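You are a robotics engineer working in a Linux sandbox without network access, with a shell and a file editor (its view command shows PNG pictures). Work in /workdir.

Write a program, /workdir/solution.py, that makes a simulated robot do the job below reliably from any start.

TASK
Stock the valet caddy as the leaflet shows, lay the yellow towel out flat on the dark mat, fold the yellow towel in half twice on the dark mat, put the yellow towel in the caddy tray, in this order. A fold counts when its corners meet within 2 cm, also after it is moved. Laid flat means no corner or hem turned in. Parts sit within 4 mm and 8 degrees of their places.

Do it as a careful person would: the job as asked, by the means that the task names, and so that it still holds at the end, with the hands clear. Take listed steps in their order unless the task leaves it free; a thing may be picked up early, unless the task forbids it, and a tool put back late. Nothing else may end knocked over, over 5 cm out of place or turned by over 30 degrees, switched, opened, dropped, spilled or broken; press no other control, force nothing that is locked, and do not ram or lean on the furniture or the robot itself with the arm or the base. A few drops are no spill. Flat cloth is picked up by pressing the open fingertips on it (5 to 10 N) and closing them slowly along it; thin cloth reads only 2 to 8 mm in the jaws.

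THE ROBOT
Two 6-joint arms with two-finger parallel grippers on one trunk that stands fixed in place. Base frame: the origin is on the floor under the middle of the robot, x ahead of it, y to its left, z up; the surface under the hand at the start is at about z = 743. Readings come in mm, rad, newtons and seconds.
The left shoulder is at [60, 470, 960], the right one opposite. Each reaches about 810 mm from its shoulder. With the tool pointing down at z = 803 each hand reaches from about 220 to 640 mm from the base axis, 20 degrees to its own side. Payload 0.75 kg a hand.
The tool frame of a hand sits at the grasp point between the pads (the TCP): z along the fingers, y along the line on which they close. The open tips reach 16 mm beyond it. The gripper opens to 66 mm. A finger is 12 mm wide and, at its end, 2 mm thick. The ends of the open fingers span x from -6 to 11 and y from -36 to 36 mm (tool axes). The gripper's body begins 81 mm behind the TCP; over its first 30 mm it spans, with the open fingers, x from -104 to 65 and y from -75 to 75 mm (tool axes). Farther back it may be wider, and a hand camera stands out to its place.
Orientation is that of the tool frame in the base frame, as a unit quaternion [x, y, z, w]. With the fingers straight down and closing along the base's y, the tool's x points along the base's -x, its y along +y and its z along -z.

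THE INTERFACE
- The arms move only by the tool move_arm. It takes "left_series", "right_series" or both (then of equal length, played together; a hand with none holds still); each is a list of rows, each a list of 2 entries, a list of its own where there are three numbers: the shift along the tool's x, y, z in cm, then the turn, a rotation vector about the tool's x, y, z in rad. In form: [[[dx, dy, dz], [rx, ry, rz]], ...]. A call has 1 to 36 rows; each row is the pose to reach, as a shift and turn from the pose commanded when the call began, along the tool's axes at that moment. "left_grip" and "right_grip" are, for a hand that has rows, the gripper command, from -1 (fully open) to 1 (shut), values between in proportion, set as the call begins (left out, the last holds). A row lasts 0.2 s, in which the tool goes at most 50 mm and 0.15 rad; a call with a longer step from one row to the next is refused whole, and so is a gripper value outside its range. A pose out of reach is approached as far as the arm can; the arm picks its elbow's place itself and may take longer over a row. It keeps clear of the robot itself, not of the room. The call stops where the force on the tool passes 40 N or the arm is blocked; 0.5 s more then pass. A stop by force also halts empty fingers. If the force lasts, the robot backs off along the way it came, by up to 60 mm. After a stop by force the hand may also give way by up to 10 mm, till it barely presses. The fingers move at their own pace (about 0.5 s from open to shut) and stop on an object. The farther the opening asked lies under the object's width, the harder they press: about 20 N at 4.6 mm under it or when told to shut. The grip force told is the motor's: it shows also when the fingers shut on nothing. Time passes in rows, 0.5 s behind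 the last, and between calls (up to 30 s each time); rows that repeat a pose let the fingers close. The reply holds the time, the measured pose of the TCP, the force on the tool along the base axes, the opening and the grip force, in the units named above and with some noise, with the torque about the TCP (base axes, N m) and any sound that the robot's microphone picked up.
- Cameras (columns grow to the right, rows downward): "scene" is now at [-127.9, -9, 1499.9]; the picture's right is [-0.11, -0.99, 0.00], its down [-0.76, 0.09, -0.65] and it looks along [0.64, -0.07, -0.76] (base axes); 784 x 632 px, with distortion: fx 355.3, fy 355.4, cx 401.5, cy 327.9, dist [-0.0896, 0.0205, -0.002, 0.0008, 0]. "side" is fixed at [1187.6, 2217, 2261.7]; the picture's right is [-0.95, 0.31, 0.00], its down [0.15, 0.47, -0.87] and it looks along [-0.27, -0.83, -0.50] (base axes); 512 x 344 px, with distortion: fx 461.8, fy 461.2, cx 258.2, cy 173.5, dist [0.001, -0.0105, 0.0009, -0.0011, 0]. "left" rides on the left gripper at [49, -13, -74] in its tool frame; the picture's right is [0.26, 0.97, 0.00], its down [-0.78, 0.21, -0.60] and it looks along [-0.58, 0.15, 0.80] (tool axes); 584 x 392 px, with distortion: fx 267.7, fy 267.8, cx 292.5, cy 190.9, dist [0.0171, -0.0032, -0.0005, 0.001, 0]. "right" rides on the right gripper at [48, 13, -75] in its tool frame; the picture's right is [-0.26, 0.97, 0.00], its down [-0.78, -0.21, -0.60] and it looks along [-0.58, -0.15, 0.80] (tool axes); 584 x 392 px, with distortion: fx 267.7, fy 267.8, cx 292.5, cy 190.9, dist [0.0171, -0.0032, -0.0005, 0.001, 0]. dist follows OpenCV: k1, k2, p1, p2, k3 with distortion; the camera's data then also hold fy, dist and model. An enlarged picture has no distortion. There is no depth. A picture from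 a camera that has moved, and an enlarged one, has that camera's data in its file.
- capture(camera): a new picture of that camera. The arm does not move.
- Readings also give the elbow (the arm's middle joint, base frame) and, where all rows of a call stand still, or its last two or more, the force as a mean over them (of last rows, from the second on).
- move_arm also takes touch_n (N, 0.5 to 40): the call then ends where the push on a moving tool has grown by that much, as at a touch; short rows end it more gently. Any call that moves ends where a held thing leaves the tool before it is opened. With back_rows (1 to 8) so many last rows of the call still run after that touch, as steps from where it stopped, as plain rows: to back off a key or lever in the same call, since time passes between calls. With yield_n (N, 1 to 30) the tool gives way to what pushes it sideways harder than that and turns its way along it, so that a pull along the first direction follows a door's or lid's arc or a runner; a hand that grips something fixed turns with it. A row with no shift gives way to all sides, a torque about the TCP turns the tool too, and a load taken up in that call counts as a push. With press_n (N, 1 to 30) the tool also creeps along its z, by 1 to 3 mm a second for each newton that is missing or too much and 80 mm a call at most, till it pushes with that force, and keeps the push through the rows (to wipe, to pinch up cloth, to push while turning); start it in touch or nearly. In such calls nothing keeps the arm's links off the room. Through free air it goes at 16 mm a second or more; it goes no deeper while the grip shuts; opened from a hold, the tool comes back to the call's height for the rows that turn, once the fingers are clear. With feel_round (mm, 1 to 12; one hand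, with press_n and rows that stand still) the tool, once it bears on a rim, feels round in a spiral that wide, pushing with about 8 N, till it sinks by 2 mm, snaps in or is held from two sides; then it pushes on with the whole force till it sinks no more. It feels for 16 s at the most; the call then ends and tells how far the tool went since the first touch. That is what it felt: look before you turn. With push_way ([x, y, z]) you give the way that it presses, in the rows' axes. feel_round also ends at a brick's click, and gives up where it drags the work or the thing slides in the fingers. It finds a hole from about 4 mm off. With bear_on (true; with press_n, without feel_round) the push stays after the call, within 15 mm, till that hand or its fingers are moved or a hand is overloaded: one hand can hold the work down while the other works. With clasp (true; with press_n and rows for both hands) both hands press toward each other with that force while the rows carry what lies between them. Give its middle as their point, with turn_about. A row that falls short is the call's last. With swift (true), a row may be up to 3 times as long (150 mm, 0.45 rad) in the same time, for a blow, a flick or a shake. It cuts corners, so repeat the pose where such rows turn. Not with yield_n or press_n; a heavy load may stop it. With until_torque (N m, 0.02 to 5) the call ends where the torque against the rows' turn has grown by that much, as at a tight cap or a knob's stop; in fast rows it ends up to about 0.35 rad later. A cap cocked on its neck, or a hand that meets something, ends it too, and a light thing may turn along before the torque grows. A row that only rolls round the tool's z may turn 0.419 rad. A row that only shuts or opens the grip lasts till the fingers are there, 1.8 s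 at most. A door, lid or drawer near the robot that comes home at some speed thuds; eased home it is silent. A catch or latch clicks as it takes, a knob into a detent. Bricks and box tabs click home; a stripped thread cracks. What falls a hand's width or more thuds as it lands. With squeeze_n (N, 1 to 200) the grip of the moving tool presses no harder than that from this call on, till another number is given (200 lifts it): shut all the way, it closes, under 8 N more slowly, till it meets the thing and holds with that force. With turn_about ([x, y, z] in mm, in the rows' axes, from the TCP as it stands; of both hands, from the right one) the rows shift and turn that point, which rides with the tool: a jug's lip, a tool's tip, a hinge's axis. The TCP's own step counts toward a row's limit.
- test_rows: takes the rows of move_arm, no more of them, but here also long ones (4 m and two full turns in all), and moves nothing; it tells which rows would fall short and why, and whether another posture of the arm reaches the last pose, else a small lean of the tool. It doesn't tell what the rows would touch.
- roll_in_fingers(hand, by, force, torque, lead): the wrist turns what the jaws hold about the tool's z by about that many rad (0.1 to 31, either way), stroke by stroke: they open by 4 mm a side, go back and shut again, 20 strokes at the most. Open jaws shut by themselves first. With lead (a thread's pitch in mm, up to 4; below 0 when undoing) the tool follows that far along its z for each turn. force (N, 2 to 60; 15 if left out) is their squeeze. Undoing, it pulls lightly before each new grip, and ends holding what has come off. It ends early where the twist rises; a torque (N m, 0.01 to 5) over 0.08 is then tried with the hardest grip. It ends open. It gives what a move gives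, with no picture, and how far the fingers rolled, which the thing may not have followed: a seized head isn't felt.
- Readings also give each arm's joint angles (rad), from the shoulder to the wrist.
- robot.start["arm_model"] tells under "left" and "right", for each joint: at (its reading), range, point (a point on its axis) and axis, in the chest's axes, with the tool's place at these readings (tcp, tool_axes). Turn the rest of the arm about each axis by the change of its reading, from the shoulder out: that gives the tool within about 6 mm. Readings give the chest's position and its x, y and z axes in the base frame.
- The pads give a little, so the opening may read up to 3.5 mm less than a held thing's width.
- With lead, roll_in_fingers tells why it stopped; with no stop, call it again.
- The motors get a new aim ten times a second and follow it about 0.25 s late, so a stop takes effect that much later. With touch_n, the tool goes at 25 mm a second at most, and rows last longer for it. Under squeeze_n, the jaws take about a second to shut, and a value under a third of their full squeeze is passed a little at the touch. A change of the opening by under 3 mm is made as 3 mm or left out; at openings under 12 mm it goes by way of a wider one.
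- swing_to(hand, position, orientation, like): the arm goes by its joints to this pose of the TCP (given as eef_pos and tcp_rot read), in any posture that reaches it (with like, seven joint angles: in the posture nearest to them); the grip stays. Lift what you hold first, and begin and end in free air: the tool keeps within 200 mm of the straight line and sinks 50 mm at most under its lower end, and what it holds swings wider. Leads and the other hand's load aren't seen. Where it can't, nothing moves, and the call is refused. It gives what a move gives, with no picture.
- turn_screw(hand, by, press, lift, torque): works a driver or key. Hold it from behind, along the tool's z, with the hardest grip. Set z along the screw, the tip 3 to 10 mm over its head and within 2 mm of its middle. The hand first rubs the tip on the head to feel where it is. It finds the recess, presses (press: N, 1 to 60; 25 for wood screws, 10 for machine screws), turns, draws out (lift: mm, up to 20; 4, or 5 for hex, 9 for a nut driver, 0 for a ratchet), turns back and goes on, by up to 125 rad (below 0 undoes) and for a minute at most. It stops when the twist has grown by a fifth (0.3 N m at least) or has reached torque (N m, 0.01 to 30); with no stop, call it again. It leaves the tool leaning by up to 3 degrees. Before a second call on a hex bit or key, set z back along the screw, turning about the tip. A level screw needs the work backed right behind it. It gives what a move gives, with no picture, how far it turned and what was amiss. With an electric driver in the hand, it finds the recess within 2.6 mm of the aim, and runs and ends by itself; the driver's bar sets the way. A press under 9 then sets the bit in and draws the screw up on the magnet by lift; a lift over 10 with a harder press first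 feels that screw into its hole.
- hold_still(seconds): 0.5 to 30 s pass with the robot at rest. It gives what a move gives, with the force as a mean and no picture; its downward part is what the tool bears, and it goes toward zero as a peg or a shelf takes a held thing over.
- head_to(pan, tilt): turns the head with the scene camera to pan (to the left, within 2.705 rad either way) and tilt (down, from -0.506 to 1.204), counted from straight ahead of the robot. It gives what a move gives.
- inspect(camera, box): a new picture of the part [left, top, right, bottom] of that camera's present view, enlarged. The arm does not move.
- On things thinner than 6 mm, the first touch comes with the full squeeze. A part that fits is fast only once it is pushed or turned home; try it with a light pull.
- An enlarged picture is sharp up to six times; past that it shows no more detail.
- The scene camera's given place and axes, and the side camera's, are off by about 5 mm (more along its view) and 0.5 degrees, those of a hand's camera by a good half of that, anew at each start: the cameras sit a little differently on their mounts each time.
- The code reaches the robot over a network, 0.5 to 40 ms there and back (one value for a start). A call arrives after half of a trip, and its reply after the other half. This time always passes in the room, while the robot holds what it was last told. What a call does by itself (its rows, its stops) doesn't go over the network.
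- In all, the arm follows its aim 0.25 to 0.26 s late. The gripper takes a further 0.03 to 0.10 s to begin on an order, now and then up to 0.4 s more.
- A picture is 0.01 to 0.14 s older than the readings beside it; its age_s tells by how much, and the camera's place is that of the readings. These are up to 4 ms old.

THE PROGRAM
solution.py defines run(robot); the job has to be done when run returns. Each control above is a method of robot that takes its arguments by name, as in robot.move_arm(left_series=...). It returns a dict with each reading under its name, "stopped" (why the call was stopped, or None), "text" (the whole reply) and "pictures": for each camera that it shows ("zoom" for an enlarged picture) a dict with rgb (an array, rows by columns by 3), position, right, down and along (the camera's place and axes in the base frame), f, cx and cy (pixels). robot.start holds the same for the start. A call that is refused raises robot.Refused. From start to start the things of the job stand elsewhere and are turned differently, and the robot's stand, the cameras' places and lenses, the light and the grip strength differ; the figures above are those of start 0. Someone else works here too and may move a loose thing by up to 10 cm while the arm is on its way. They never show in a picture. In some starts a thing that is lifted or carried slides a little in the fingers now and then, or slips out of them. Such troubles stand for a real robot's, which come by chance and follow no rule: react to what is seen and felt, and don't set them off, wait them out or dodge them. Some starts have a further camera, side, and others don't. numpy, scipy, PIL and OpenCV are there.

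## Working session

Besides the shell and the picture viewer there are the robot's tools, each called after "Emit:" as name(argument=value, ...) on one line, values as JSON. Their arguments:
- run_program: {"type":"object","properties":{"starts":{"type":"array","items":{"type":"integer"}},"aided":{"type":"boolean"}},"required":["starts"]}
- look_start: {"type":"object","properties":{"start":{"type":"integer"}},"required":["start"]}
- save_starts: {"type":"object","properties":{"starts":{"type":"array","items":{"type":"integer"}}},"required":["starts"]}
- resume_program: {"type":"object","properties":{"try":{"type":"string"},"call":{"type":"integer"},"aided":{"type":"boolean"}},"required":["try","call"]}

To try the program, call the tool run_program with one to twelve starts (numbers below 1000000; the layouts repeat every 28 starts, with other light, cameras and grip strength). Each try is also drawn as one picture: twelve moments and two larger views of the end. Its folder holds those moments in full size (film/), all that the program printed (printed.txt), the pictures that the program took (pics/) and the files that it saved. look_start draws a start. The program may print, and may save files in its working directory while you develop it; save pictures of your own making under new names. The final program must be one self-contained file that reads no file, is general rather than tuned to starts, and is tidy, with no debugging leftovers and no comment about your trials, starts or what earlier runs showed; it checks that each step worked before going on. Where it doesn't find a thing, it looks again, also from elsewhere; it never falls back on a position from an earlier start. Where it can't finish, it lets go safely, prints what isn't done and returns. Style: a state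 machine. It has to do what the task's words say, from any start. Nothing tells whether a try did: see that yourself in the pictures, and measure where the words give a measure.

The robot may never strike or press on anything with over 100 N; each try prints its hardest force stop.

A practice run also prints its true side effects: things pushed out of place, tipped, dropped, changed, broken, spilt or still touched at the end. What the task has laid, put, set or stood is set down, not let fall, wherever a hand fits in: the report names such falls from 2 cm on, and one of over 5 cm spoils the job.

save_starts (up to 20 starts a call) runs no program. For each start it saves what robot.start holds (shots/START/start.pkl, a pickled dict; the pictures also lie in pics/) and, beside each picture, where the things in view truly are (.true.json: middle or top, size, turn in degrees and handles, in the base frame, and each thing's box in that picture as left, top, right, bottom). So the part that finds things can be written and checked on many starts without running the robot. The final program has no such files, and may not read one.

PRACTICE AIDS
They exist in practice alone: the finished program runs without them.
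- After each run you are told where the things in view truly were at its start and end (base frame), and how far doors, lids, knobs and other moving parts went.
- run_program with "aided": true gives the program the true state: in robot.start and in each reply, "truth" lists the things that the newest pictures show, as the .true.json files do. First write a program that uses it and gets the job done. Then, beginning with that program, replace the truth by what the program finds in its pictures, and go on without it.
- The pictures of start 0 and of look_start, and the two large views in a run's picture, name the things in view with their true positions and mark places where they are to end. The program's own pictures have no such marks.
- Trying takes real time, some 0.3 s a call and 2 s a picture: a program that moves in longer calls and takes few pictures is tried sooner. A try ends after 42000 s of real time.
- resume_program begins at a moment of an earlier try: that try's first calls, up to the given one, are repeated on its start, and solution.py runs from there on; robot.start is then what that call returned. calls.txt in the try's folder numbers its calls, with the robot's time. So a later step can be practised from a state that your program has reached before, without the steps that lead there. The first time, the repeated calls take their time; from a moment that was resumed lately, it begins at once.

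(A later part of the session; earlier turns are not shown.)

```bash
cd /workdir; cat src/80_stock.py; cat exp/full.py; cat dev/hooks.py
```

```text
# ---------------------------------------------------------------- the job

class State(Enum):
    CALIBRATE = auto()
    READ_LEAFLET = auto()
    FIND_CADDY = auto()
    FIND_PARTS = auto()
    NEXT_PART = auto()
    HAND_OVER = auto()
    SEAT_PART = auto()
    CHECK_STOCK = auto()
    FIND_TOWEL = auto()
    DRAW_OUT = auto()
    DOUBLE = auto()
    TAKE_SECOND = auto()
    OPEN_OUT = auto()
    SPREAD = auto()
    FOLD_ONCE = auto()
    FOLD_AGAIN = auto()
    STOW = auto()
    CHECK_TRAY = auto()
    DONE = auto()


class Stocking:
    """The states that find the bench's things and stock the caddy."""

    def __init__(self, robot):
        self.rig = Rig(robot)
        self.first_views = [View(picture) for name, picture in robot.start["pictures"].items() if name != "side"]
        self.failures = Counter()
        self.mat = self.caddy = self.layout = self.part = None
        self.feet = {}          # where the parts stand that are not yet in the caddy
        self.seated = []

    def standing(self, but=None):
        loose = [(part.shape, foot) for part, foot in self.feet.items() if part is not but]
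        return loose + [(part.shape, self.seat_of(part)) for part in self.seated]

    def seat_of(self, part):
        return at(self.caddy.world(self.layout[part]), HOLE_Z)

    def level_at(self, xy):
        return MAT_Z if np.all(np.abs(self.mat.local(xy)) < MAT_HALF) else BENCH_Z

    def looks(self, arm, targets, distance, turn=0):
        """Views down on some points; each further turn takes them from another side."""
        views = []
        for target in targets:
            places = arm.viewpoints(target, distance, HOVER_Z + 40)
            if places:
                self.rig.travel(arm, places[turn % len(places)], height=HOVER_Z + 40,
                                opening=FULL_OPENING, pause=2)
                views.append(self.rig.look(arm))
        return views

    def calibrate(self):
        rig, turn = self.rig, self.failures[State.CALIBRATE]
        mat = self.mat or rough_mat(self.first_views)
        middle = mat.origin if mat else rig.left.shoulder[:2] * [1, 0] + [400.0, 0.0]
        for arm in rig.arms:
            rig.rest(arm)
        shots = [shot for arm in rig.arms for shot in survey(rig, arm, middle, 1 - 0.06 * turn)]
        self.mat = rough_mat([view for _, view in shots])
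        if self.mat is None:
            raise Trouble("the mat is not to be seen")
        self.mat, misfit = calibrate(rig, self.mat, shots)
        trace('cal', self.mat.origin, self.mat.yaw * 1000, misfit)  # dev
        keep('cal', dict(mat=self.mat, L=(rig.left.offsets, rig.left.mount), R=(rig.right.offsets, rig.right.mount)))  # dev
        if misfit > 0.6:
            raise Trouble("the pictures of the mat do not agree")
        for arm in rig.arms:
            balance_white(arm, self.mat, [view for own, view in shots if own is arm])
        return State.READ_LEAFLET

    def read_leaflet(self):
        rig, arm, turn = self.rig, self.rig.right, self.failures[State.READ_LEAFLET]
        for sideways in (-200, -80, -320, 40, 160):
            target = at(self.mat.world([MAT_HALF[0] + 90, sideways - 30 * turn]), 850.0 - 20 * turn)
            place = arm.aimed(target, 400, 0.0, np.array([0.7 - 0.1 * turn, 0.0]))
            if not arm.reaches(place):
                continue
            rig.go({arm: place}, opening=FULL_OPENING, pause=2)
            view = rig.look(arm)
            keep('leaf', view)  # dev
            for corners in caddy_drawings(view)[:3]:
                close = rig.enlarge(arm, view, view.origin + 400 * view.sight(corners) @ view.axes.T, 8)
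                keep('leafz', close)  # dev
                for outline in caddy_drawings(close)[:2]:
                    self.layout = read_drawing(close, outline)
                    if self.layout:
                        trace('leaflet', sideways, [self.layout[part][0] for part in PARTS])  # dev
                        return State.FIND_CADDY
        raise Trouble("the leaflet could not be read")

    def refined_caddy(self, view, caddy):
        for part in self.seated:
            view = without(view, part.shape, at(caddy.world(self.layout[part]), HOLE_Z))
        return measure_caddy(view, caddy, [self.layout[part] for part in self.seated])

    def locate_caddy(self, turn=0):
        arm, views = self.rig.right, []
        around = self.caddy.origin if self.caddy else self.mat.world([0.0, -2 * MAT_HALF[1]])
        for shift in ([0, 0], [0, -150], [120, 0], [-100, 0], [0, 150]):
            views += self.looks(arm, [at(around + shift, BLOCK_Z)], 420, turn)
            caddy, sure = find_caddy(views, around - 250, around + 250)
            trace('caddy', sure, caddy and caddy.origin)  # dev
            if sure > 0.45:
                for view in self.looks(arm, [at(caddy.world(BLOCK.mean(0)), BLOCK_Z)], 330, turn):
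                    views.append(view)
                    caddy = find_caddy([view], caddy.origin - 30, caddy.origin + 30)[0] or caddy
                    caddy = self.refined_caddy(view, caddy)
                    if caddy:
                        self.caddy = caddy
                        return view
        raise Trouble("the caddy is not to be seen")

    def find_caddy(self):
        self.locate_caddy(self.failures[State.FIND_CADDY])
        self.rig.rest(self.rig.right)
        return State.FIND_PARTS

    def find_parts(self):
        rig, turn = self.rig, sum(self.failures.values())
        wanted = [part for part in PARTS if part not in self.seated]
        low, high = self.mat.origin + WORK_AREA
        views = []
        for arm, rows, least in ((rig.left, (480, 330), 0.45), (rig.left, (180, 40), 0.4),
                                 (rig.right, (-100, -350), 0.3)):
            rig.rest(rig.other(arm))
            spots = [[-130, rows[1]], [-130, rows[0]], [20, rows[0]], [20, rows[1]]]
            views += self.looks(arm, at(self.mat.world(spots), 800.0), 360, turn)
            found = find_parts(views, wanted, low, high)
            keep('items', views)  # dev
            trace('parts', *[(part.colour, xy, sure) for part, (xy, sure) in found.items()])  # dev
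            self.feet = {part: at(xy, self.level_at(xy)) for part, (xy, sure) in found.items() if sure > least}
            if len(self.feet) == len(wanted) and (turn == 0 or arm is rig.right):
                return State.NEXT_PART
        raise Trouble("not all parts are to be seen")

    def next_part(self):
        if not self.feet:
            return State.CHECK_STOCK
        middle = self.handover_spot()
        self.part = min(self.feet, key=lambda part: (part.shape is STICK, self.layout[part][0] != 0,
                                                     length(self.feet[part] - middle)))
        near = length(self.feet[self.part][:2] - self.rig.right.shoulder[:2]) < 570
        return State.SEAT_PART if near else State.HAND_OVER

    def handover_spot(self, part=None):
        """A free spot on the mat, as near to both shoulders as may be."""
        spots = self.mat.world(plan_grid(30 - MAT_HALF, MAT_HALF - 29, 10.0).reshape(-1, 2))
        cost = np.max([length(spots - arm.shoulder[:2]) for arm in self.rig.arms], 0)
        cost += 2 * np.maximum(DECK_X + 125 - spots[:, 0], 0)
        for _, foot in self.standing(but=part) if part else []:
            cost += 3 * np.maximum(90 - length(spots - foot[:2]), 0)
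        return at(spots[cost.argmin()], MAT_Z)

    def hand_over(self):
        rig, part = self.rig, self.part
        standing = self.standing(but=part)
        rig.rest(rig.right)
        pick_up(rig, rig.left, part, self.feet[part], grips(part), standing)
        self.feet[part] = set_down(rig, rig.left, self.handover_spot(part), standing)
        return State.SEAT_PART

    def seat_part(self):
        rig, arm, part = self.rig, self.rig.right, self.part
        rig.rest(rig.left)
        standing = self.standing(but=part)
        load = best_grip(rig, arm, grips(part), self.seat_of(part), standing)[0]
        pick_up(rig, arm, part, self.feet[part], [load], standing)
        yaw = best_grip(rig, arm, [arm.load], self.seat_of(part), standing)[1].yaw
        peek = 7 * heading(yaw)     # so that the hole shows beside the held part
        carry(rig, arm, at(self.seat_of(part)[:2] + peek, BLOCK_Z + 30), yaw, standing)
        for attempt in range(3):
            view = check_load(rig, arm, play=3.0 if attempt else 1.2)
            view = without(view, part.shape, arm.place.world(arm.load.foot))
            caddy = self.refined_caddy(view, self.caddy)
            if caddy is None:
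                raise Trouble("the caddy is not where it was")
            trace('  caddy moved', caddy.origin - self.caddy.origin, (caddy.yaw - self.caddy.yaw) * 1000)  # dev
            self.caddy = caddy
            nudge = 1.5 * (attempt > 0) * heading(2.4 * (attempt + 2 * self.failures[State.SEAT_PART]))
            if sink_into(rig, arm, self.seat_of(part)[:2] + nudge, yaw):
                release(rig, arm)
                report(part)  # dev
                del self.feet[part]
                self.seated.append(part)
                return State.NEXT_PART if self.in_its_hole(rig.look(arm), part) else State.CHECK_STOCK
            rig.go({arm: [arm.load.place(at(self.seat_of(part)[:2] + shift, BLOCK_Z + 25), yaw)
                          for shift in (0.0, peek)]}, speed=50, pause=2)
        raise Trouble(f"the {part.name} does not go into its hole")

    def in_its_hole(self, view, part):
        seat = self.seat_of(part)
        sure = find_parts([view], [part], seat[:2] - 6, seat[:2] + 6, HOLE_Z)[part][1]
        trace('  seated', part.colour, sure)  # dev
        return sure > 0.35

    def check_stock(self):
        """Looks at the caddy, and again from other sides at each part that does not show in its hole."""
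        arm = self.rig.right
        view = self.locate_caddy(self.failures[State.CHECK_STOCK])
        keep('stock', view, caddy=self.caddy)  # dev
        missing = []
        for part in self.seated:
            top = self.seat_of(part) + part.shape.height * UP
            closer = (other for turn in range(4) for other in self.looks(arm, [top], 240, turn))
            if not any(self.in_its_hole(seen, part) for seen in itertools.chain([view], closer)):
                missing.append(part)
        self.rig.rest(arm)
        self.seated = [part for part in self.seated if part not in missing]
        if missing:
            raise Trouble(f"the {missing[0].name} does not stand in its hole")
        return State.FIND_TOWEL if len(self.seated) == len(PARTS) else State.FIND_PARTS

    def let_go(self):
        """Stands a held part on the mat and raises both hands."""
        for arm in self.rig.arms:
            arm.load = arm.load and felt_load(arm)
            if arm.load:
                self.feet[self.part] = set_down(self.rig, arm, self.handover_spot(self.part),
                                                self.standing(but=self.part))


def VARIANT(job): return (int(abs(job.rig.left.offsets[0]) * 1e7) + 5 * getattr(job, 'cycle', 0)) % 120
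BUDGET = 3500
def run_job(job, state):
    job.cycle = 0
    while True:
        try:
            if state is State.DONE: job.cycle += 1; state = State.FIND_TOWEL
            if _time.time() - Dev.cur.t0 > BUDGET - 900 * (state is State.DRAW_OUT) and state.value < State.FOLD_AGAIN.value: return
            trace('==', state.name)
            if job.caddy: save_job(job)
            state = getattr(job, state.name.lower())()
        except Exception as trouble:
            trace('TROUBLE' if isinstance(trouble, Trouble) else 'CRASH', trouble if isinstance(trouble, Trouble) else _tb.format_exc()[-700:].replace('\n', ' '))
            job.failures[state] += 1
            if sum(job.failures.values()) > 20: return
            try: job.let_go()
            except Trouble as t: trace('TROUBLE letting go', t); job.rig.stay(job.rig.arms, 3, opening=40.)
            if state.value >= State.FOLD_ONCE.value: job.cycle += 1
            if state.value >= State.FIND_TOWEL.value or job.failures[State.FIND_PARTS] >= 2:
                state = State.FIND_TOWEL; job.feet = {}
            elif state in (State.HAND_OVER, State.SEAT_PART, State.CHECK_STOCK):
                state = State.FIND_CADDY
def main(robot): run_job(Job(robot),State.CALIBRATE)
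run=guarded(main)
# ---- development hooks
import pickle as _pickle, time as _time, os as _os, traceback as _tb
class Dev:
    cur=None; first=0
    def __init__(s,robot):
        s._r=robot; s.start=robot.start; s.Refused=robot.Refused; s.n=0; s.t=robot.start.get('time',0); s.t0=_time.time()
        s.f=open('log.txt','w'); s.T={}; s.calls=open('calls.pkl','wb'); Dev.cur=s; s._note('start',{},robot.start); s.k=0; s.pics=[]
        _os.makedirs('dbg',exist_ok=True)
    def _note(s,name,kw,r):
        for t in r.get('truth') or []: s.T[t['name']]=t
        s.t=r.get('time',s.t)
        _pickle.dump((s.n,name,kw,{k:v for k,v in r.items() if k!='pictures'}),s.calls); s.calls.flush()
    def __getattr__(s,name):
        def call(**kw):
            s.n+=1; r=getattr(s._r,name)(**kw); s._note(name,kw,r)
            extra=[l for l in r['text'].split('\n') if any(w in l for w in ('stopped','reach','sound','heard','left the','slip','thud','click')) and 'as much as was asked' not in l]
            if extra and name!='test_rows': trace('   !',name,' | '.join(extra)[:260])
            return r
        return call
def _fmt(a):
    if isinstance(a,np.ndarray): return str(np.round(a.astype(float),1 if np.abs(a).max(initial=0)>5 else 2).tolist()).replace(' ','')
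    if isinstance(a,(float,np.floating)): return '%.2f'%a
    if isinstance(a,(list,tuple)): return '['+','.join(_fmt(x) for x in a)+']'
    return str(a)
def trace(*a):
    s=Dev.cur; print(f'[{s.n+Dev.first} {s.t:.0f}s {_time.time()-s.t0:.0f}r]',*[_fmt(x) for x in a],file=s.f,flush=True)
def keep(tag,obj=None,**kw):
    """saves views (as png + pickle) or other objects"""
    s=Dev.cur; s.k+=1; base=f'dbg/{s.k:03d}_{tag}'
    def pack(o):
        if isinstance(o,View):
            d=dict(o.__dict__); d['rgb']=cv2.imencode('.png',o.rgb)[1]; d['free']=cv2.imencode('.png',o.free.astype(np.uint8))[1]
            return ('View',{k:v for k,v in d.items() if k in('rgb','free','origin','axes','lens','distortion','size','joints','eye')})
        if isinstance(o,(Frame,Place)): return (type(o).__name__,dict(o.__dict__))
        if isinstance(o,Arm): return o.name
        if isinstance(o,(list,tuple)): return [pack(x) for x in o]
        if isinstance(o,dict): return {pack(k):pack(x) for k,x in o.items()}
        return o
    _pickle.dump(dict(obj=pack(obj),truth=dict(s.T),n=s.n,**pack(kw)),open(base+'.pkl','wb'))
def refresh_truth():
    s=Dev.cur; s.capture(camera='scene'); return s.T
def snap(tag,c,h):
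    """scene zoom for my own eyes"""
    s=Dev.cur; v=View(s.start['pictures']['scene']) if 'scene' in s.start['pictures'] else getattr(s,'_sv',None) if '_sv' in s.__dict__ else None
    if v is None: v=s._sv=View(s.capture(camera='scene')['pictures']['scene'])
    P=np.array([[c[0]+a*h[0],c[1]+b*h[1],c[2]+e*h[2]] for a in (-1,1) for b in (-1,1) for e in (-1,1)])
    uv=v.project(P); lo=np.maximum(uv.min(0),0); hi=np.minimum(uv.max(0),[783,631])
    z=View(s.inspect(camera='scene',box=[int(lo[0]),int(lo[1]),int(hi[0]),int(hi[1])])['pictures']['zoom']); keep(tag,z); return z
def guarded(fn):
    def run(robot):
        d=Dev(robot)
        try: fn(d)
        except Exception: trace('CRASH',_tb.format_exc()[-900:]); print('CRASH',_tb.format_exc()[-200:])
        trace('end')
    return run
def report(part):
    if not Dev.cur.T: return
    T=refresh_truth(); t=T['valet caddy']; F=Frame(np.array(t['centre'][:2]),math.radians(t['yaw']))
    trace('RESULT',part.colour,F.local(T[part.name]['centre']),T[part.name]['centre'][2],T[part.name]['tilt'],t['centre'])
def towel(tag=''):
    T=refresh_truth(); t=T['yellow towel']; c=np.array(t['own_corners'])
    trace('TOWEL',tag,c,'open',t['lies_open'],'top',t['top_z'],{k:v for k,v in t.items() if k not in('name','centre','corners','top_z','own_corners','lies_open','box')})
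    return c
def save_job(job,name='job'):
    rig=job.rig
    d=dict(start={k:v for k,v in Dev.cur.start.items() if k!='pictures'},arms=[dict(offsets=a.offsets,mount=a.mount,lag=a.lag,gains=a.gains) for a in rig.arms],
           mat=(job.mat.origin,job.mat.yaw),caddy=(job.caddy.origin,job.caddy.yaw) if job.caddy else None,n=Dev.cur.n,first=Dev.first)
    _pickle.dump(d,open(name+'.pkl','wb')); trace('SAVED',name)
def scene(mat,tag,z=800.,h=(260,330,80)): return snap(tag,at(mat.origin+[0,40],z),h)
def jaws(rig,arm,tag='jaws'):
    if not Dev.jaws: return
    u,w=(292+(35 if arm.name=='left' else -35)*0,150)
    z=rig._true_view(arm,Dev.cur.inspect(camera=arm.name,box=[u-110,w-100,u+110,w+120])['pictures']['zoom']); keep(tag,z)
Dev.jaws=True
def fold_dist(c):
    d=length(c[:,None]-c[None]); return np.round(d[np.triu_indices(4,1)])
def closeup(rig,arm,p,tag='close',half=45):
    try:
        pl=arm.viewpoints(p,260,HOVER_Z-20)[0]; rig.travel(arm,pl,height=HOVER_Z,opening=FULL_OPENING,pause=2)
    except (Trouble,IndexError) as t: trace('no closeup',t); return
    v=rig.look(arm); P=np.array(p)+half*np.array([[1,1,0],[1,-1,0],[-1,1,0],[-1,-1,0],[0,0,.6]]); keep(tag,rig.enlarge(arm,v,P),p=p)
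```

```bash
cd /workdir; grep -n "" runs/048_start103/log.txt | awk -F: '{print}' | grep -E "^[0-9]+:(4[4-9][0-9])" | cut -c1-220 | head -80
```

```text
(no output)
```

```bash
cd /workdir; grep -E "^\[(4[4-9][0-9]|5[0-4][0-9]) " runs/048_start103/log.txt | cut -c1-260 | grep -v -E "down|pressed" | head -70
```

```text
[441 705s 1237r]   unpinch [386.1,187.2,745.2] [385.4,-78.5,746.0]
[442 707s 1246r]   unpinch [377.7,187.9,745.3] [375.1,-79.3,745.2]
[443 708s 1254r]   unpinch [370.0,189.0,745.5] [369.4,-79.9,745.1]
[444 709s 1259r]   unpinch [363.6,191.0,745.6] [363.4,-82.0,745.5]
[445 709s 1260r] TOWEL undragged [[613.0,218.0,748.0],[624.0,-95.0,744.0],[329.0,-100.0,744.0],[323.0,218.0,746.0]] open 0.93 top 760.00 {}
[446 711s 1268r]   dragged [309.0,191.1,745.4] [310.8,-82.4,744.9]
[447 713s 1273r] == FIND_TOWEL
[447 713s 1273r] SAVED job
[453 724s 1286r] TOWEL scan [[552.0,234.0,749.0],[584.0,-77.0,744.0],[271.0,-100.0,744.0],[264.0,214.0,742.0]] open 0.96 top 756.00 {}
[453 724s 1286r] measures [420.6,61.6] 0.07 [-24.8,0.8,1.3,-5.0] rag 6.44 area 1.00
[453 724s 1286r] hem 2.22 [-1.0,-0.09]
[453 724s 1286r] hem 5.52 [0.06,-1.0]
[453 724s 1287r] hem 2.74 [1.0,0.01]
[453 724s 1287r] hem 2.54 [-0.06,1.0]
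[453 724s 1287r] == SPREAD
[453 724s 1287r] SAVED job
[453 724s 1287r] hem 2.22 [-1.0,-0.09]
[453 724s 1287r] hem 5.52 [0.06,-1.0]
[453 724s 1288r] hem 2.74 [1.0,0.01]
[453 724s 1288r] hem 2.54 [-0.06,1.0]
[453 724s 1288r] VARIANT spread [-1.0,-0.0]
[461 748s 1330r]   pinched [550.2,-63.8,750.7] 2.20
[469 762s 1376r]   pinched [522.3,201.0,742.5] 7.60
[474 770s 1409r]   stretch 263.30 0.89
[475 771s 1412r]   stretch 269.92 2.39
[476 772s 1415r]   stretch 273.45 2.64
[477 772s 1418r]   stretch 276.61 4.64
[480 781s 1451r] TOWEL laid2 [[498.0,164.0,750.0],[481.0,-153.0,750.0],[236.0,-148.0,744.0],[241.0,166.0,744.0]] open 0.83 top 786.00 {}
[480 781s 1451r] span 274.86 270.61 middle [428.0,0.0]
[488 796s 1537r]   unpinch [499.7,132.2,749.1] [496.6,-128.9,749.4]
[489 798s 1549r]   unpinch [508.3,132.9,749.1] [506.5,-131.7,750.0]
[490 799s 1564r]   unpinch [517.8,134.0,749.3] [515.4,-133.5,750.2]
[491 801s 1574r]   unpinch [526.3,135.3,749.6] [524.3,-135.0,750.3]
[492 801s 1579r] TOWEL undragged [[530.0,145.0,755.0],[479.0,-142.0,744.0],[237.0,-147.0,744.0],[248.0,169.0,744.0]] open 0.85 top 768.00 {}
[493 803s 1594r]   dragged [582.4,133.5,750.1] [577.6,-134.7,750.4]
[494 804s 1603r] TROUBLE a move ended early: a hand fell short
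[494 804s 1603r] == FIND_TOWEL
[494 804s 1603r] SAVED job
[504 827s 1633r] TOWEL scan [[553.0,127.0,744.0],[520.0,-152.0,747.0],[295.0,-153.0,744.0],[302.0,163.0,744.0]] open 0.82 top 764.00 {}
[504 827s 1633r] measures [424.3,-2.3] -0.06 [-49.7,-0.7,-64.0,-5.5] rag 17.08 area 0.86
[504 827s 1633r] hem 1.77 [1.0,-0.03]
[504 827s 1633r] hem 9.27 [0.01,1.0]
[504 827s 1633r] hem 8.37 [-1.0,0.06]
[504 827s 1633r] hem 8.79 [-0.06,-1.0]
[504 827s 1634r] == SPREAD
[504 827s 1634r] SAVED job
[504 827s 1634r] hem 1.77 [1.0,-0.03]
[504 827s 1634r] hem 9.27 [0.01,1.0]
[504 827s 1634r] hem 8.37 [-1.0,0.06]
[504 827s 1634r] hem 8.79 [-0.06,-1.0]
[504 827s 1634r] VARIANT spread [1.0,-0.0]
[512 847s 1699r]   pinched [337.8,133.0,744.9] 2.20
[521 862s 1802r]   pinched [332.0,-127.8,744.9] 2.20
[526 870s 1851r]   stretch 261.80 1.62
[527 871s 1857r]   stretch 268.11 3.16
[528 872s 1861r]   stretch 270.06 4.82
[531 880s 1920r] TOWEL laid2 [[608.0,152.0,758.0],[620.0,-154.0,744.0],[361.0,-154.0,759.0],[353.0,161.0,756.0]] open 0.85 top 795.00 {}
[531 880s 1920r] span 267.16 264.06 middle [428.0,0.0]
[537 890s 2006r]   unpinch [386.3,130.7,745.6] [380.0,-126.6,745.5]
[538 892s 2024r]   unpinch [377.4,131.8,745.3] [369.8,-126.8,745.2]
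[539 893s 2035r]   unpinch [370.3,132.8,745.5] [367.0,-128.5,745.5]
[540 894s 2046r]   unpinch [363.5,135.4,746.2] [359.1,-130.5,745.4]
[541 894s 2047r] TOWEL undragged [[602.0,156.0,758.0],[617.0,-153.0,744.0],[323.0,-154.0,747.0],[321.0,160.0,747.0]] open 0.93 top 762.00 {}
[542 896s 2063r]   dragged [309.2,136.8,745.6] [305.2,-131.0,745.2]
[543 898s 2070r] == FIND_TOWEL
[543 898s 2070r] SAVED job
```

```bash
cd /workdir; grep -E "^\[(65[0-9]|6[6-8][0-9]) " runs/048_start113/log.txt | cut -c1-200 | grep -v -E "down" | head -30; echo; grep -E "^\[(64[0-9]|6[5-8][0-9]) " runs/048_start121/log.txt | cut -c1-200 | grep -E "scooped|pinched"; echo; grep -E "^\[(45[0-9]|46[0-9]|470) " runs/048_start104/log.txt | cut -c1-200 | head -30
```

```text
[650 1103s 2916r] TOWEL fold1 [[321.0,-239.0,746.0],[311.0,-244.0,744.0],[314.0,71.0,754.0],[324.0,65.0,747.0]] open 0.50 top 759.00 {}
[650 1103s 2916r] FOLD1 [11.0,310.0,304.0,315.0,309.0,14.0]
[651 1103s 2917r] TOWEL fold1 [[321.0,-239.0,746.0],[311.0,-244.0,744.0],[314.0,71.0,754.0],[324.0,65.0,747.0]] open 0.50 top 759.00 {}
[651 1103s 2917r] == FOLD_AGAIN
[651 1103s 2917r] SAVED job
[658 1118s 2937r]   pressed [326.8,65.7,750.1] [-5.8,-12.4,10.1]
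[659 1119s 2946r]   pressed [326.9,65.9,750.1] [-5.1,-13.6,8.6]
[660 1121s 2958r]   pinched [327.7,54.2,750.1] 2.70
[662 1122s 2967r]   scooped [329.1,47.4] [0.9,-5.2] 2.30
[670 1136s 2998r]   pressed [325.6,64.2,751.0] [-3.0,-6.7,10.9]
[671 1138s 3007r]   pressed [325.6,64.2,750.9] [-3.0,-3.6,9.5]
[672 1139s 3018r]   pinched [327.4,50.5,750.7] 0.00
[674 1140s 3023r]   scooped [330.4,46.3] [-2.0,-1.65] 0.00
[682 1153s 3051r]   pressed [326.3,64.6,751.6] [-5.8,-13.2,10.0]
[683 1155s 3059r]   pressed [326.3,64.6,751.6] [-4.8,-10.7,10.0]
[684 1157s 3070r]   pinched [327.2,51.7,750.3] 0.00
[685 1158s 3076r]    ! move_arm stopped in row 1 (right hand): the held thing left the tool; the commanded pose is now the measured one
[686 1158s 3076r]   scooped [330.8,46.9] [0.15,-3.38] 0.00
[688 1161s 3087r] TROUBLE the fingers did not catch the towel's hem
[688 1161s 3087r] == FIND_TOWEL
[688 1161s 3087r] SAVED job

[656 1086s 2636r]   pinched [334.0,-85.2,751.2] 2.40
[658 1087s 2644r]   scooped [334.3,-77.6] [0.76,1.05] 2.60
[668 1103s 2696r]   pinched [335.7,-85.8,751.0] 1.90
[670 1103s 2701r]   scooped [336.4,-78.0] [1.69,1.05] 2.20
[680 1120s 2756r]   pinched [334.6,-86.4,750.8] 2.40
[682 1120s 2762r]   scooped [336.9,-78.2] [-0.99,0.57] 2.20

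[450 722s 1360r] TOWEL undragged [[611.0,208.0,741.0],[610.0,-108.0,746.0],[311.0,-105.0,744.0],[328.0,210.0,746.0]] open 0.92 top 756.00 {}
[451 724s 1371r]   dragged [303.7,186.1,743.0] [307.5,-82.4,743.2]
[452 726s 1375r] == FIND_TOWEL
[452 726s 1375r] SAVED job
[458 737s 1388r] TOWEL scan [[553.0,224.0,741.0],[571.0,-92.0,746.0],[263.0,-99.0,741.0],[266.0,209.0,741.0]] open 0.94 top 756.00 {}
[458 737s 1388r] measures [425.6,60.8] 0.05 [-35.5,-3.5,-12.5,-4.7] rag 6.92 area 0.96
[458 737s 1388r] hem 5.66 [0.06,-1.0]
[458 737s 1389r] hem 1.77 [-1.0,-0.08]
[458 737s 1389r] hem 4.83 [1.0,0.0]
[458 737s 1389r] hem 4.49 [-0.01,1.0]
[458 737s 1389r] == SPREAD
[458 737s 1389r] SAVED job
[458 737s 1389r] hem 5.66 [0.06,-1.0]
[458 737s 1390r] hem 1.77 [-1.0,-0.08]
[458 737s 1390r] hem 4.83 [1.0,0.0]
[458 737s 1390r] hem 4.49 [-0.01,1.0]
[458 737s 1390r] VARIANT spread [-0.0,1.0]
[462 751s 1403r]   down [0.3,-0.5,20.8] [-4.2,6.4]
[463 753s 1404r]   down [-0.5,0.6,9.6] [-0.1,6.4]
[464 754s 1406r]   down [-0.35,-0.74,4.6] [-2.09,4.47]
[465 756s 1412r]   pressed [298.8,-61.0,744.9] [-6.4,12.5,9.6]
[466 760s 1429r]   pinched [299.8,-63.3,744.9] 2.40
[468 760s 1433r] TROUBLE the hands would meet
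[470 763s 1437r] == FIND_TOWEL
[470 763s 1437r] SAVED job
```

```bash
cd /workdir/dev; cat vs.py; python3 vs.py 048 4 400 440 103:453,550,617 104:458,660 116:437 124:451,550 118:464,567 113:439,563
```

```text
"""vs.py RUN cols size mm start:call,call ... : top views of the scans nearest after those calls"""
from vout import *
n,cols,sz,mm=map(int,sys.argv[1:5]); ims=[];lab=[]
for a in sys.argv[5:]:
    s,cs=a.split(':'); ks=kept(f'/workdir/runs/{n:03d}_start{s}','scan')
    for c in map(int,cs.split(',')):
        k=next(k for k in ks if k['n']>=c); im,o=draw(k['obj'],k['around'],k['truth'] if 'yellow towel' in k['truth'] else None,mm,marks=False); ims.append(im); lab.append(f"{s} n{k['n']}")
grid(ims,cols,'/workdir/view/a.png',size=(sz,sz),labels=lab)
```

View /workdir/view/a.png

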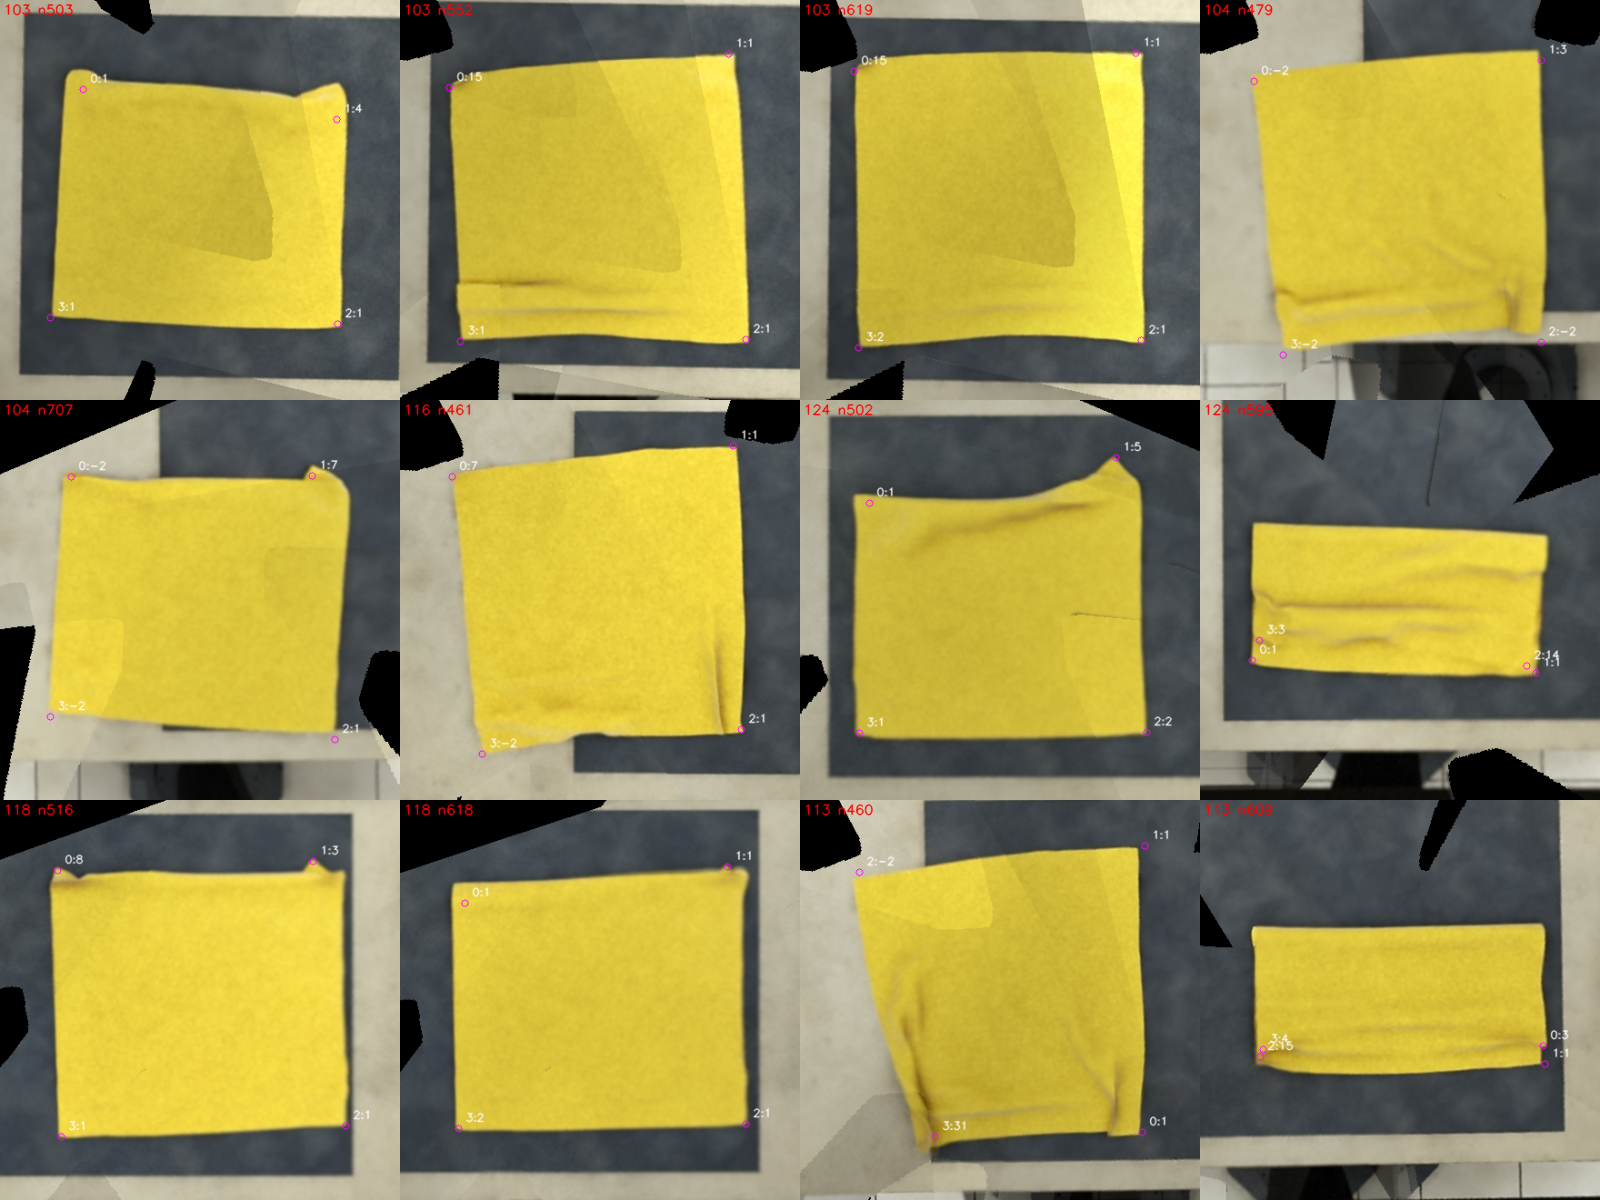

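```bash
cd /workdir; python3 dev/tl.py 047 | cut -c1-330 | sed -e 's/FIND_TOWEL//; s/ top [0-9]*//; s/ M-\?[0-9.]*//g; s/ area [0-9.]*//g' | head -90
```

```text
===== 0 [482.7,-109.2]
351: open 0.25 z[741,741,757,741] 358:DRAW_OUT 371:DOUBLE 402:TAKE_SECOND 416:OPEN_OUT 
439: open 0.76 z[745,750,741,747] [-22,-35.3,-14.6,-74.2] rag 12.60 449:DRAW_OUT 463:DOUBLE 496:TAKE_SECOND 509:OPEN_OUT 
527: open 0.49 z[744,776,741,741] 536:DRAW_OUT 550:DOUBLE 583:TAKE_SECOND 597:OPEN_OUT 
618: open 0.82 z[755,744,741,744] [-56.5,-43.8,-14.3,-16.7] rag 36.67
===== 1 [433.0,-54.8]
342: open 0.24 z[741,749,774,743] [-65.7,-91.6,-234,-161.6] rag 51.08 349:DRAW_OUT 362:DOUBLE 391:TAKE_SECOND TROUBLE the hands would meet 
397: open 0.47 z[744,750,744,762] [-47,-208.7,215.1,271.8] rag 147.40 403:DRAW_OUT 416:DOUBLE 448:TAKE_SECOND TROUBLE no second corner of the towel stands out 
454: open 0.49 z[741,744,755,748] [-27.3,-279.3,65.1,206.4] rag 85.75 460:DRAW_OUT 473:DOUBLE 504:TAKE_SECOND 518:OPEN_OUT 
538: open 0.81 z[749,744,753,746] [-44.2,-48.1,-23.6,-10.7] rag 30.34 547:DRAW_OUT 562:DOUBLE 593:TAKE_SECOND 606:OPEN_OUT 
628: open 0.89 z[745,744,744,744] [-4.4,-9.3,-49.3,-5.2] rag 12.84 642:SPREAD 
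675: open 0.93 z[744,744,746,744] [-12,-7,-12.9,-2.7] rag 20.18 683:SMOOTH 
722: open 0.93 z[744,744,744,744] [-11.4,0.3,-10.2,-15.7] rag 15.77 [-11.4,0.3,-10.2,-15.7] rag 15.77 729:SPREAD 
760: open 0.97 z[745,744,744,744] [1.8,-1.3,-11.7,-6.4] rag 18.67
===== 3 [387.9,-9.9]
375: open 0.28 z[741,774,769,742] 380:DRAW_OUT 393:DOUBLE 425:TAKE_SECOND 439:OPEN_OUT 
460: open 0.85 z[744,744,744,746] [-25.8,-12.3,-14.3,-48] rag 17.24 [-25.8,-12.3,-14.3,-48] rag 17.24 470:SPREAD 
503: open 0.93 z[747,745,744,747] [-13.9,-6.1,-21.2,-6.9] rag 23.19 515:SMOOTH 
553: open 0.95 z[755,744,744,747] [-3.2,-0.4,-19.8,-15.8] rag 7.96 [-3.2,-0.4,-19.8,-15.8] rag 7.96 565:SPREAD 
597: open 0.98 z[754,749,746,746] [-8.7,1.4,-6.4,-4.9] rag 7.34 611:SPREAD 
642: open 0.94 z[754,749,744,744] [-4.3,-1.8,-21.2,0.3] rag 11 654:SMOOTH 
692: open 0.96 z[754,744,744,744] [-1,2.9,-19.9,-6.8] rag 7.10 [-1,2.9,-19.9,-6.8] rag 7.10 [-1,2.9,-19.9,-6.8] rag 7.10 
704:FOLD_ONCE FOLD hung [309,424,276,291,409,301] 267.39 [29.5,-31.4] [27.7,27.9] FOLD rough [312,309,23,39,304,303] [-41.7,3,14.5,3.8] rag 10.75 TROUBLE the first fold is not even 
753: open 0.47 z[744,744,748,750] [-198.1,1.6,-143.6,2.8] rag 11.05
===== 4 [433.7,-112.5]
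353: open 0.32 z[742,762,769,741] [-99.5,-138.3,-135.8,-131] rag 42.64 358:DRAW_OUT 371:DOUBLE 404:TAKE_SECOND 417:OPEN_OUT 
436: open 0.94 z[746,760,744,741] [-10.5,-20.4,-15.4,6.1] rag 26.61 449:SPREAD 
483: open 0.96 z[761,760,744,746] [-3.8,-3.6,-11.2,4.9] rag 20.25 498:SMOOTH 
536: open 0.96 z[751,755,744,746] [-1.9,-2.1,-11.8,2.6] rag 9.52 [-1.9,-2.1,-11.8,2.6] rag 9.52 
547:FOLD_ONCE FOLD hung [303,433,297,305,417,298] 277.89 [28.3,-25.4] [29.2,25.6] FOLD rough [305,306,16,17,299,300] [2.8,-2.3,-14.5,0.5] rag 7.46 [3.3,-5.1,-13.5,0.3] rag 10.12 FOLD1 [307,305,15,16,307,305] 
646:FOLD_AGAIN TROUBLE the right hand does not reach the towel 
647: open 0.50 z[744,744,752,747] [-153.9,-4.8,-170.4,0.5] rag 9.47 655:DRAW_OUT 668:DOUBLE 698:TAKE_SECOND 711:OPEN_OUT 
733: open 0.92 z[755,761,744,741] [-32.4,-2.8,-13.2,-4] rag 14.22 742:SPREAD 
774: open 0.95 z[761,762,744,745] [-8.5,2.2,-5.7,-1.6] rag 18.62 787:SMOOTH 
825: open 0.96 z[754,755,744,745] [-6.1,6.3,-6.1,-10.1] rag 10.47 [-6.1,6.3,-6.1,-10.1] rag 10.47 834:SPREAD 
865: open 0.95 z[754,757,747,744] [-13.8,4.2,-12.7,-2.5] rag 9.52 880:SMOOTH
===== 5 [478.9,-160.1]
359: open 0.29 z[741,759,779,741] [-119.5,-150.7,-156.3,-136.8] rag 27.74 364:DRAW_OUT 377:DOUBLE 409:TAKE_SECOND TROUBLE no second corner of the towel stands out 
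415: open 0.33 z[744,746,746,741] [-92.9,-204.4,-92.5,148.9] rag 62.11 424:DRAW_OUT 438:DOUBLE 468:TAKE_SECOND 482:OPEN_OUT 
502: open 0.72 z[747,745,744,743] [-58.4,-46.9,-1.3,-87.4] rag 34.71 512:DRAW_OUT 525:DOUBLE 561:TAKE_SECOND 575:OPEN_OUT 
595: open 0.95 z[750,747,744,747] [-16.7,-8.1,-4.7,-8.4] rag 8.73 604:SPREAD 
636: open 0.93 z[752,748,744,750] [7.3,-21.2,-29.1,-4.1] rag 21.11 644:SMOOTH 
682: open 0.93 z[754,748,744,749] [1.4,-15.3,-22,-3.4] rag 17.68 [1.4,-15.3,-22,-3.4] rag 17.68 687:SPREAD 
719: open 0.97 z[755,748,748,750] [7.2,0.9,-20.2,-4.1] rag 7.67 729:SMOOTH 
767: open 0.97 z[755,748,752,749] [1.3,-7.4,-13.9,-0.3] rag 11.59 [1.3,-7.4,-13.9,-0.3] rag 11.59 [1.3,-7.4,-13.9,-0.3] rag 11.59 
772:FOLD_ONCE FOLD hung [304,435,312,306,440,316] 274.02 [27.3,-24.4] [31.6,26.8] FOLD rough [310,318,14,24,307,315] [-5.4,7.9,-0.5,-4.6] rag 13.16 FOLD1 [310,318,14,24,307,315] 
822:FOLD_AGAIN ! move_arm stopped in row 6 (right hand): the force on the tool passed its limit at 40 N (the readings are from after the stop); the commanded pose is ! move_arm stopped in row 5 (left hand): the force on the tool passed its limit at 40 N (the readings are from after the stop); the commanded pose is  FOLD hung [31
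===== 6 [435.6,41.9]
377: open 0.27 z[743,750,771,741] [-93.4,-222.3,-88.1,-137.5] rag 47.42 382:DRAW_OUT 395:DOUBLE 428:TAKE_SECOND 442:OPEN_OUT 
463: open 0.94 z[745,746,744,744] [-23.1,-3.3,-11.5,-2.7] rag 7.11 [-23.1,-3.3,-11.5,-2.7] rag 7.11 473:SPREAD 
506: open 0.95 z[758,744,744,744] [-7.9,-0.7,-23.8,-1.2] rag 7.55 515:SMOOTH 
554: open 0.96 z[755,744,744,744] [-11.2,4.9,-13.8,-12.6] rag 7.70 [-11.2,4.9,-13.8,-12.6] rag 7.70 566:SPREAD 
598: open 0.97 z[749,744,744,745] [-15.4,-1.1,-10.4,-4.5] rag 5.51 610:SMOOTH 
649: open 0.97 z[749,744,744,744] [-16.5,-6.5,-9.7,-1] rag 5.63 [-16.5,-6.5,-9.7,-1] rag 5.63 [-16.5,-6.5,-9.7,-1] rag 5.63 
661:FOLD_ONCE FOLD hung [310,428,298,290,422,304] 272.81 [29.2,-25.4] [29.9,27.4] FOLD rough [310,298,11,13,313,301] [-5.6,6.7,-7.5,-2.8] rag 9 FOLD1 [310,298,11,13,313,301] 
711:FOLD_AGAIN TROUBLE the left hand does not reach the towel 
724: open 0.49 z[744,756,759,750] [-162.8,-3.3,-161.3,0.8] rag 7.92
===== 9 [431.2,37.0]
356: open 0.24 z[741,741,770,743] [-196.7,-164.4,-69.1,-154] rag 30.17 361:DRAW_OUT 374:DOUBLE TROUBLE the towel is not held by a corner 
380: open 0.40 z[768,745,747,747] [-71.5,48,-79,-102.2] rag 62.44 386:DRAW_OUT 399:DOUBLE 430:TAKE_SECOND 444:OPEN_OUT 
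467: open 0.97 z[755,747,752,750] [-2.8,1.1,-7.8,-2.9] rag 5.81 [-2.8,1.1,-7.8,-2.9] rag 5.81 
479:FOLD_ONCE FOLD hung [315,437,311,288,426,306] 280.20 [29.6,-27] [28.7,25] FOLD rough [312,303,27,16,321,312] [11.5,13.8,-32.4,-4.4] rag 12.74 TROUBLE the first fold is not even 
528: open 0.47 z[760,745,744,744] [-146.3,12.9,-189.1,-5.3] rag 13.73 535:DRAW_OUT 550:DOUBLE 576:TAKE_SECOND 589:OPEN_OUT 
613: open 0.98 z[744,744,748,748] [-1.2,1.6,-2.8,-6.8] rag 12.68 [-1.2,1.6,-2.8,-6.8] rag 12.68 625:SPREAD 
657: open 0.97 z[758,744,748,766] [-3.8,-4.4,-6.1,-2.2] rag 9.85 669:SMOOTH 
707: open 0.96 z[750,744,748,755] [-4.8,-14.1,-5.1,2.9] rag 10.20 [-4.8,-14.1,-5.1,2.9] rag 10.20 719:SPREAD 
754: open 0.98 z[752,744,744,749] [7.7,-2.2,-14.7,-0.2] rag 11.71 760:SMOOTH 
799: open 0.98 z[752,746,744,749] [6,-2.4,-16.1,-3.1] rag 12.37 [6,-2.4,-16.1,-3.1] rag 12.37 [6,-2.4,-16.1,-3.1] rag 12.37 
811:FOLD_ONCE FOLD hung [312,427,291,310,420,287] 261.36 [28.8,-32.1] [31.6,27.4] FOLD rough [13,304,297,309,302,8] [-0.8,-0.5,-13.3,6.4] rag 5.46 FOLD1 [13,304,297,309,302,8] 
860:FOLD_AGAIN TROUBLE the left hand does not reach the towel 
861: open 0.49 z[757,753,747,751] [-157.4,-0.4,-170.8,5.8] rag 5.76
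===== 12 [435.4,-58.6]
356: open 0.30 z[742,760,778,741] 363:DRAW_OUT 376:DOUBLE 408:TAKE_SECOND 421:OPEN_OUT 
445: open 0.98 z[743,747,744,744] [-3.8,-0.4,-3.7,-12.4] rag 5.18 459:SPREAD 
493: open 0.97 z[759,752,744,744] [-3.6,2.2,-10.4,0.6] rag 21.17 501:SMOOTH 
541: open 0.98 z[755,746,744,744] [-6.3,5,-3.9,-8.1] rag 17.31 [-6.3,5,-3.9,-8.1] rag 17.31 552:SPREAD 
584: open 0.97 z[756,753,744,744] [-8.6,-2.3,-2.8,0.1] rag 11.59 597:SMOOTH 
636: open 0.96 z[756,753,744,744] [-3.5,-8.9,-8.6,3.4] rag 12.19 [-3.5,-8.9,-8.6,3.4] rag 12.19 [-3.5,-8.9,-8.6,3.4] rag 12.19 
645:FOLD_ONCE FOLD hung [295,442,310,311,426,313] 274.79 [29.5,-25.9] [29.3,24.9] FOLD rough [298,325,17,44,285,311] [-6.2,9.7,17.5,1.7] rag 23.27 [-2.2,5.5,18.5,5.6] rag 15.97 FOLD1 [301,322,17,43,287,307] 
740:FOLD_AGAIN TROUBLE the right hand does not reach the towel 
741: open 0.52 z[744,745,744,750] [-160.9,3.8,-136.6,7.3] rag 15.69
===== 19 [435.0,-14.8]
357: open 0.29 z[741,757,761,741] 364:DRAW_OUT 377:DOUBLE 409:TAKE_SECOND 422:OPEN_OUT 
441: open 0.98 z[752,752,748,744] [-8,0.1,-4.1,-6.7] rag 7.15 [-8,0.1,-4.1,-6.7] rag 7.15 
451:FOLD_ONCE FOLD hung [298,439,289,309,421,322] 281.98 [28.7,-25.4] [29.3,26.2] FOLD rough [312,333,23,31,289,310] [-5.3,17.1,1.4,-5.1] rag 26.17 FOLD1 [312,333,23,31,289,310] 
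501:FOLD_AGAIN TROUBLE the right hand does not reach the towel 
502: open 0.51 z[744,744,746,746] [-162.1,15.8,-155.9,-5.5] rag 26.16 511:DRAW_OUT 526:DOUBLE TROUBLE the towel is not held by a corner 
532: open 0.29 z[746,744,746,741] [-223.7,-95.7,-161.2,45.9] rag 53.17 538:DRAW_OUT 553:DOUBLE TROUBLE the towel is not held by a corner 
559: open 0.29 z[744,754,741,744] [-217.2,-19.2,-227.4,5.5] rag 20.10 565:DRAW_OUT 578:DOUBLE TROUBLE the towel is not held by a corner 
584: open 0.36 z[741,744,745,755] [-147.5,-85.4,-204.3,6.3] rag 27.38 590:DRAW_OUT 603:DOUBLE TROUBLE the towel is not held by a corner 
```

```bash
cd /workdir; for n in $(ls runs | cut -d_ -f1 | sort -u); do c=$(ls -d runs/${n}_* | wc -l); d=$(ls -d runs/${n}_* | head -1); echo "$n x$c $(basename $d) $(stat -c %y $d | cut -c6-19) $(head -1 $d/log.txt 2>/dev/null | cut -c1-24) $(tail -1 $d/log.txt 2>/dev/null| cut -c1-24)"; done; nproc; free -g | head -2
```

```text
004 x1 004_start0 01-03 07:03:30  
005 x12 005_start1 01-03 07:03:47  
006 x2 006_start1 01-03 07:03:47 [6 9s 12r] left pos [428 [104 152s 193r] right po
010 x1 010_start1 01-03 07:03:47 [3 9s 11r] arrive err [3 [58 73s 122r] left pos [
011 x4 011_start0 01-03 07:03:58 [0 0s 0r] rough [490.0,- [59 109s 156r] end
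012 x6 012_start3 01-03 07:03:58 [37 61s 89r] cal [387.8, [78 114s 157r] end
013 x3 013_start3 01-03 07:04:04 [37 61s 87r] cal [387.9, [184 319s 499r] end
014 x1 014_start3 01-03 07:04:04 [148 134s 136r] end [148 134s 136r] end
015 x1 015_start3 01-03 07:04:04 [80 79s 84r] end [80 79s 84r] end
016 x6 016_start11 01-03 07:04:04 [0 0s 0r] == CALIBRATE [408 629s 876r] end
017 x1 017_start3 01-03 07:04:20 [3 362s 0r] end [3 362s 0r] end
018 x6 018_start0 01-03 07:04:20 [37 63s 88r] cal [482.8, [53 94s 184r] end
019 x6 019_start0 01-03 07:04:20 [0 0s 0r] == CALIBRATE [273 486s 658r] end
020 x1 020_start3 01-03 07:04:28 [415 621s 1r] RESUMED 01 [436 645s 130r] end
021 x1 021_start3 01-03 07:04:29 [387 572s 1r] RESUMED 01 [402 599s 75r] end
022 x1 022_start3 01-03 07:04:32 [387 572s 1r] RESUMED 01 [469 711s 437r] end
023 x1 023_start3 01-03 07:04:32 [471 711s 1r] RESUMED 02 [561 821s 279r] end
024 x1 024_start3 01-03 07:04:32 [471 711s 1r] RESUMED 02 [495 750s 103r] end
025 x1 025_start3 01-03 07:04:32 [471 711s 1r] RESUMED 02 [570 898s 447r] end
026 x1 026_start3 01-03 07:04:33 [553 862s 1r] RESUMED 02 [576 892s 97r] end
027 x1 027_start3 01-03 07:04:33 [553 862s 1r] RESUMED 02 [596 923s 193r] end
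028 x1 028_start3 01-03 07:04:33 [524 805s 1r] RESUMED 02 [525 808s 4r] end
029 x1 029_start3 01-03 07:04:35 [524 805s 1r] RESUMED 02 [553 868s 172r] end
030 x1 030_start3 01-03 07:04:35 [555 869s 1r] RESUMED 02 [590 926s 160r] end
031 x1 031_start3 01-03 07:04:35 [524 805s 1r] RESUMED 02 [592 934s 408r] end
032 x1 032_start3 01-03 07:04:35 [524 805s 1r] RESUMED 02 [546 852s 52r] end
033 x1 033_start3 01-03 07:04:35 [524 805s 1r] RESUMED 02 [573 891s 167r] end
034 x1 034_start3 01-03 07:04:35 [524 805s 1r] RESUMED 02 [590 961s 357r] end
035 x1 035_start3 01-03 07:04:37 [524 805s 1r] RESUMED 02 [583 898s 204r] end
036 x1 036_start3 01-03 07:04:37 [524 805s 1r] RESUMED 02 [584 912s 349r] end
037 x1 037_start3 01-03 07:04:37 [524 805s 1r] RESUMED 02 [545 842s 145r] end
038 x1 038_start3 01-03 07:04:37 [524 805s 1r] RESUMED 02 [576 901s 273r] end
039 x1 039_start3 01-03 07:04:41 [524 805s 1r] RESUMED 02 [608 929s 203r] end
040 x12 040_start14 01-03 07:05:01 [0 0s 0r] == CALIBRATE [793 1339s 2408r] end
041 x1 041_start15 01-03 07:05:06 [466 765s 1r] RESUMED 04 [532 886s 275r] end
042 x1 042_start16 01-03 07:05:06 [476 778s 1r] RESUMED 04 [740 1219s 1387r] end
043 x1 043_start23 01-03 07:05:06 [450 747s 1r] RESUMED 04 [577 946s 596r] end
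044 x12 044_start1 01-03 07:05:26 [0 0s 0r] == CALIBRATE [526 855s 2389r] end
045 x1 045_start1 01-03 07:21:28 [41 8s 9r] left hand wou [204 19s 30r] end
046 x12 046_start0 01-03 08:03:09 [0 0s 0r] == CALIBRATE [538 985s 2089r] end
047 x12 047_start0 01-03 09:20:20 [0 0s 0r] == CALIBRATE [628 1063s 2196r] end
048 x12 048_start103 01-03 10:38:23 [0 0s 0r] == CALIBRATE [620 1053s 2618r] end
2
               total        used        free      shared  buff/cache   available
Mem:               3           0           3           0           0           3
```

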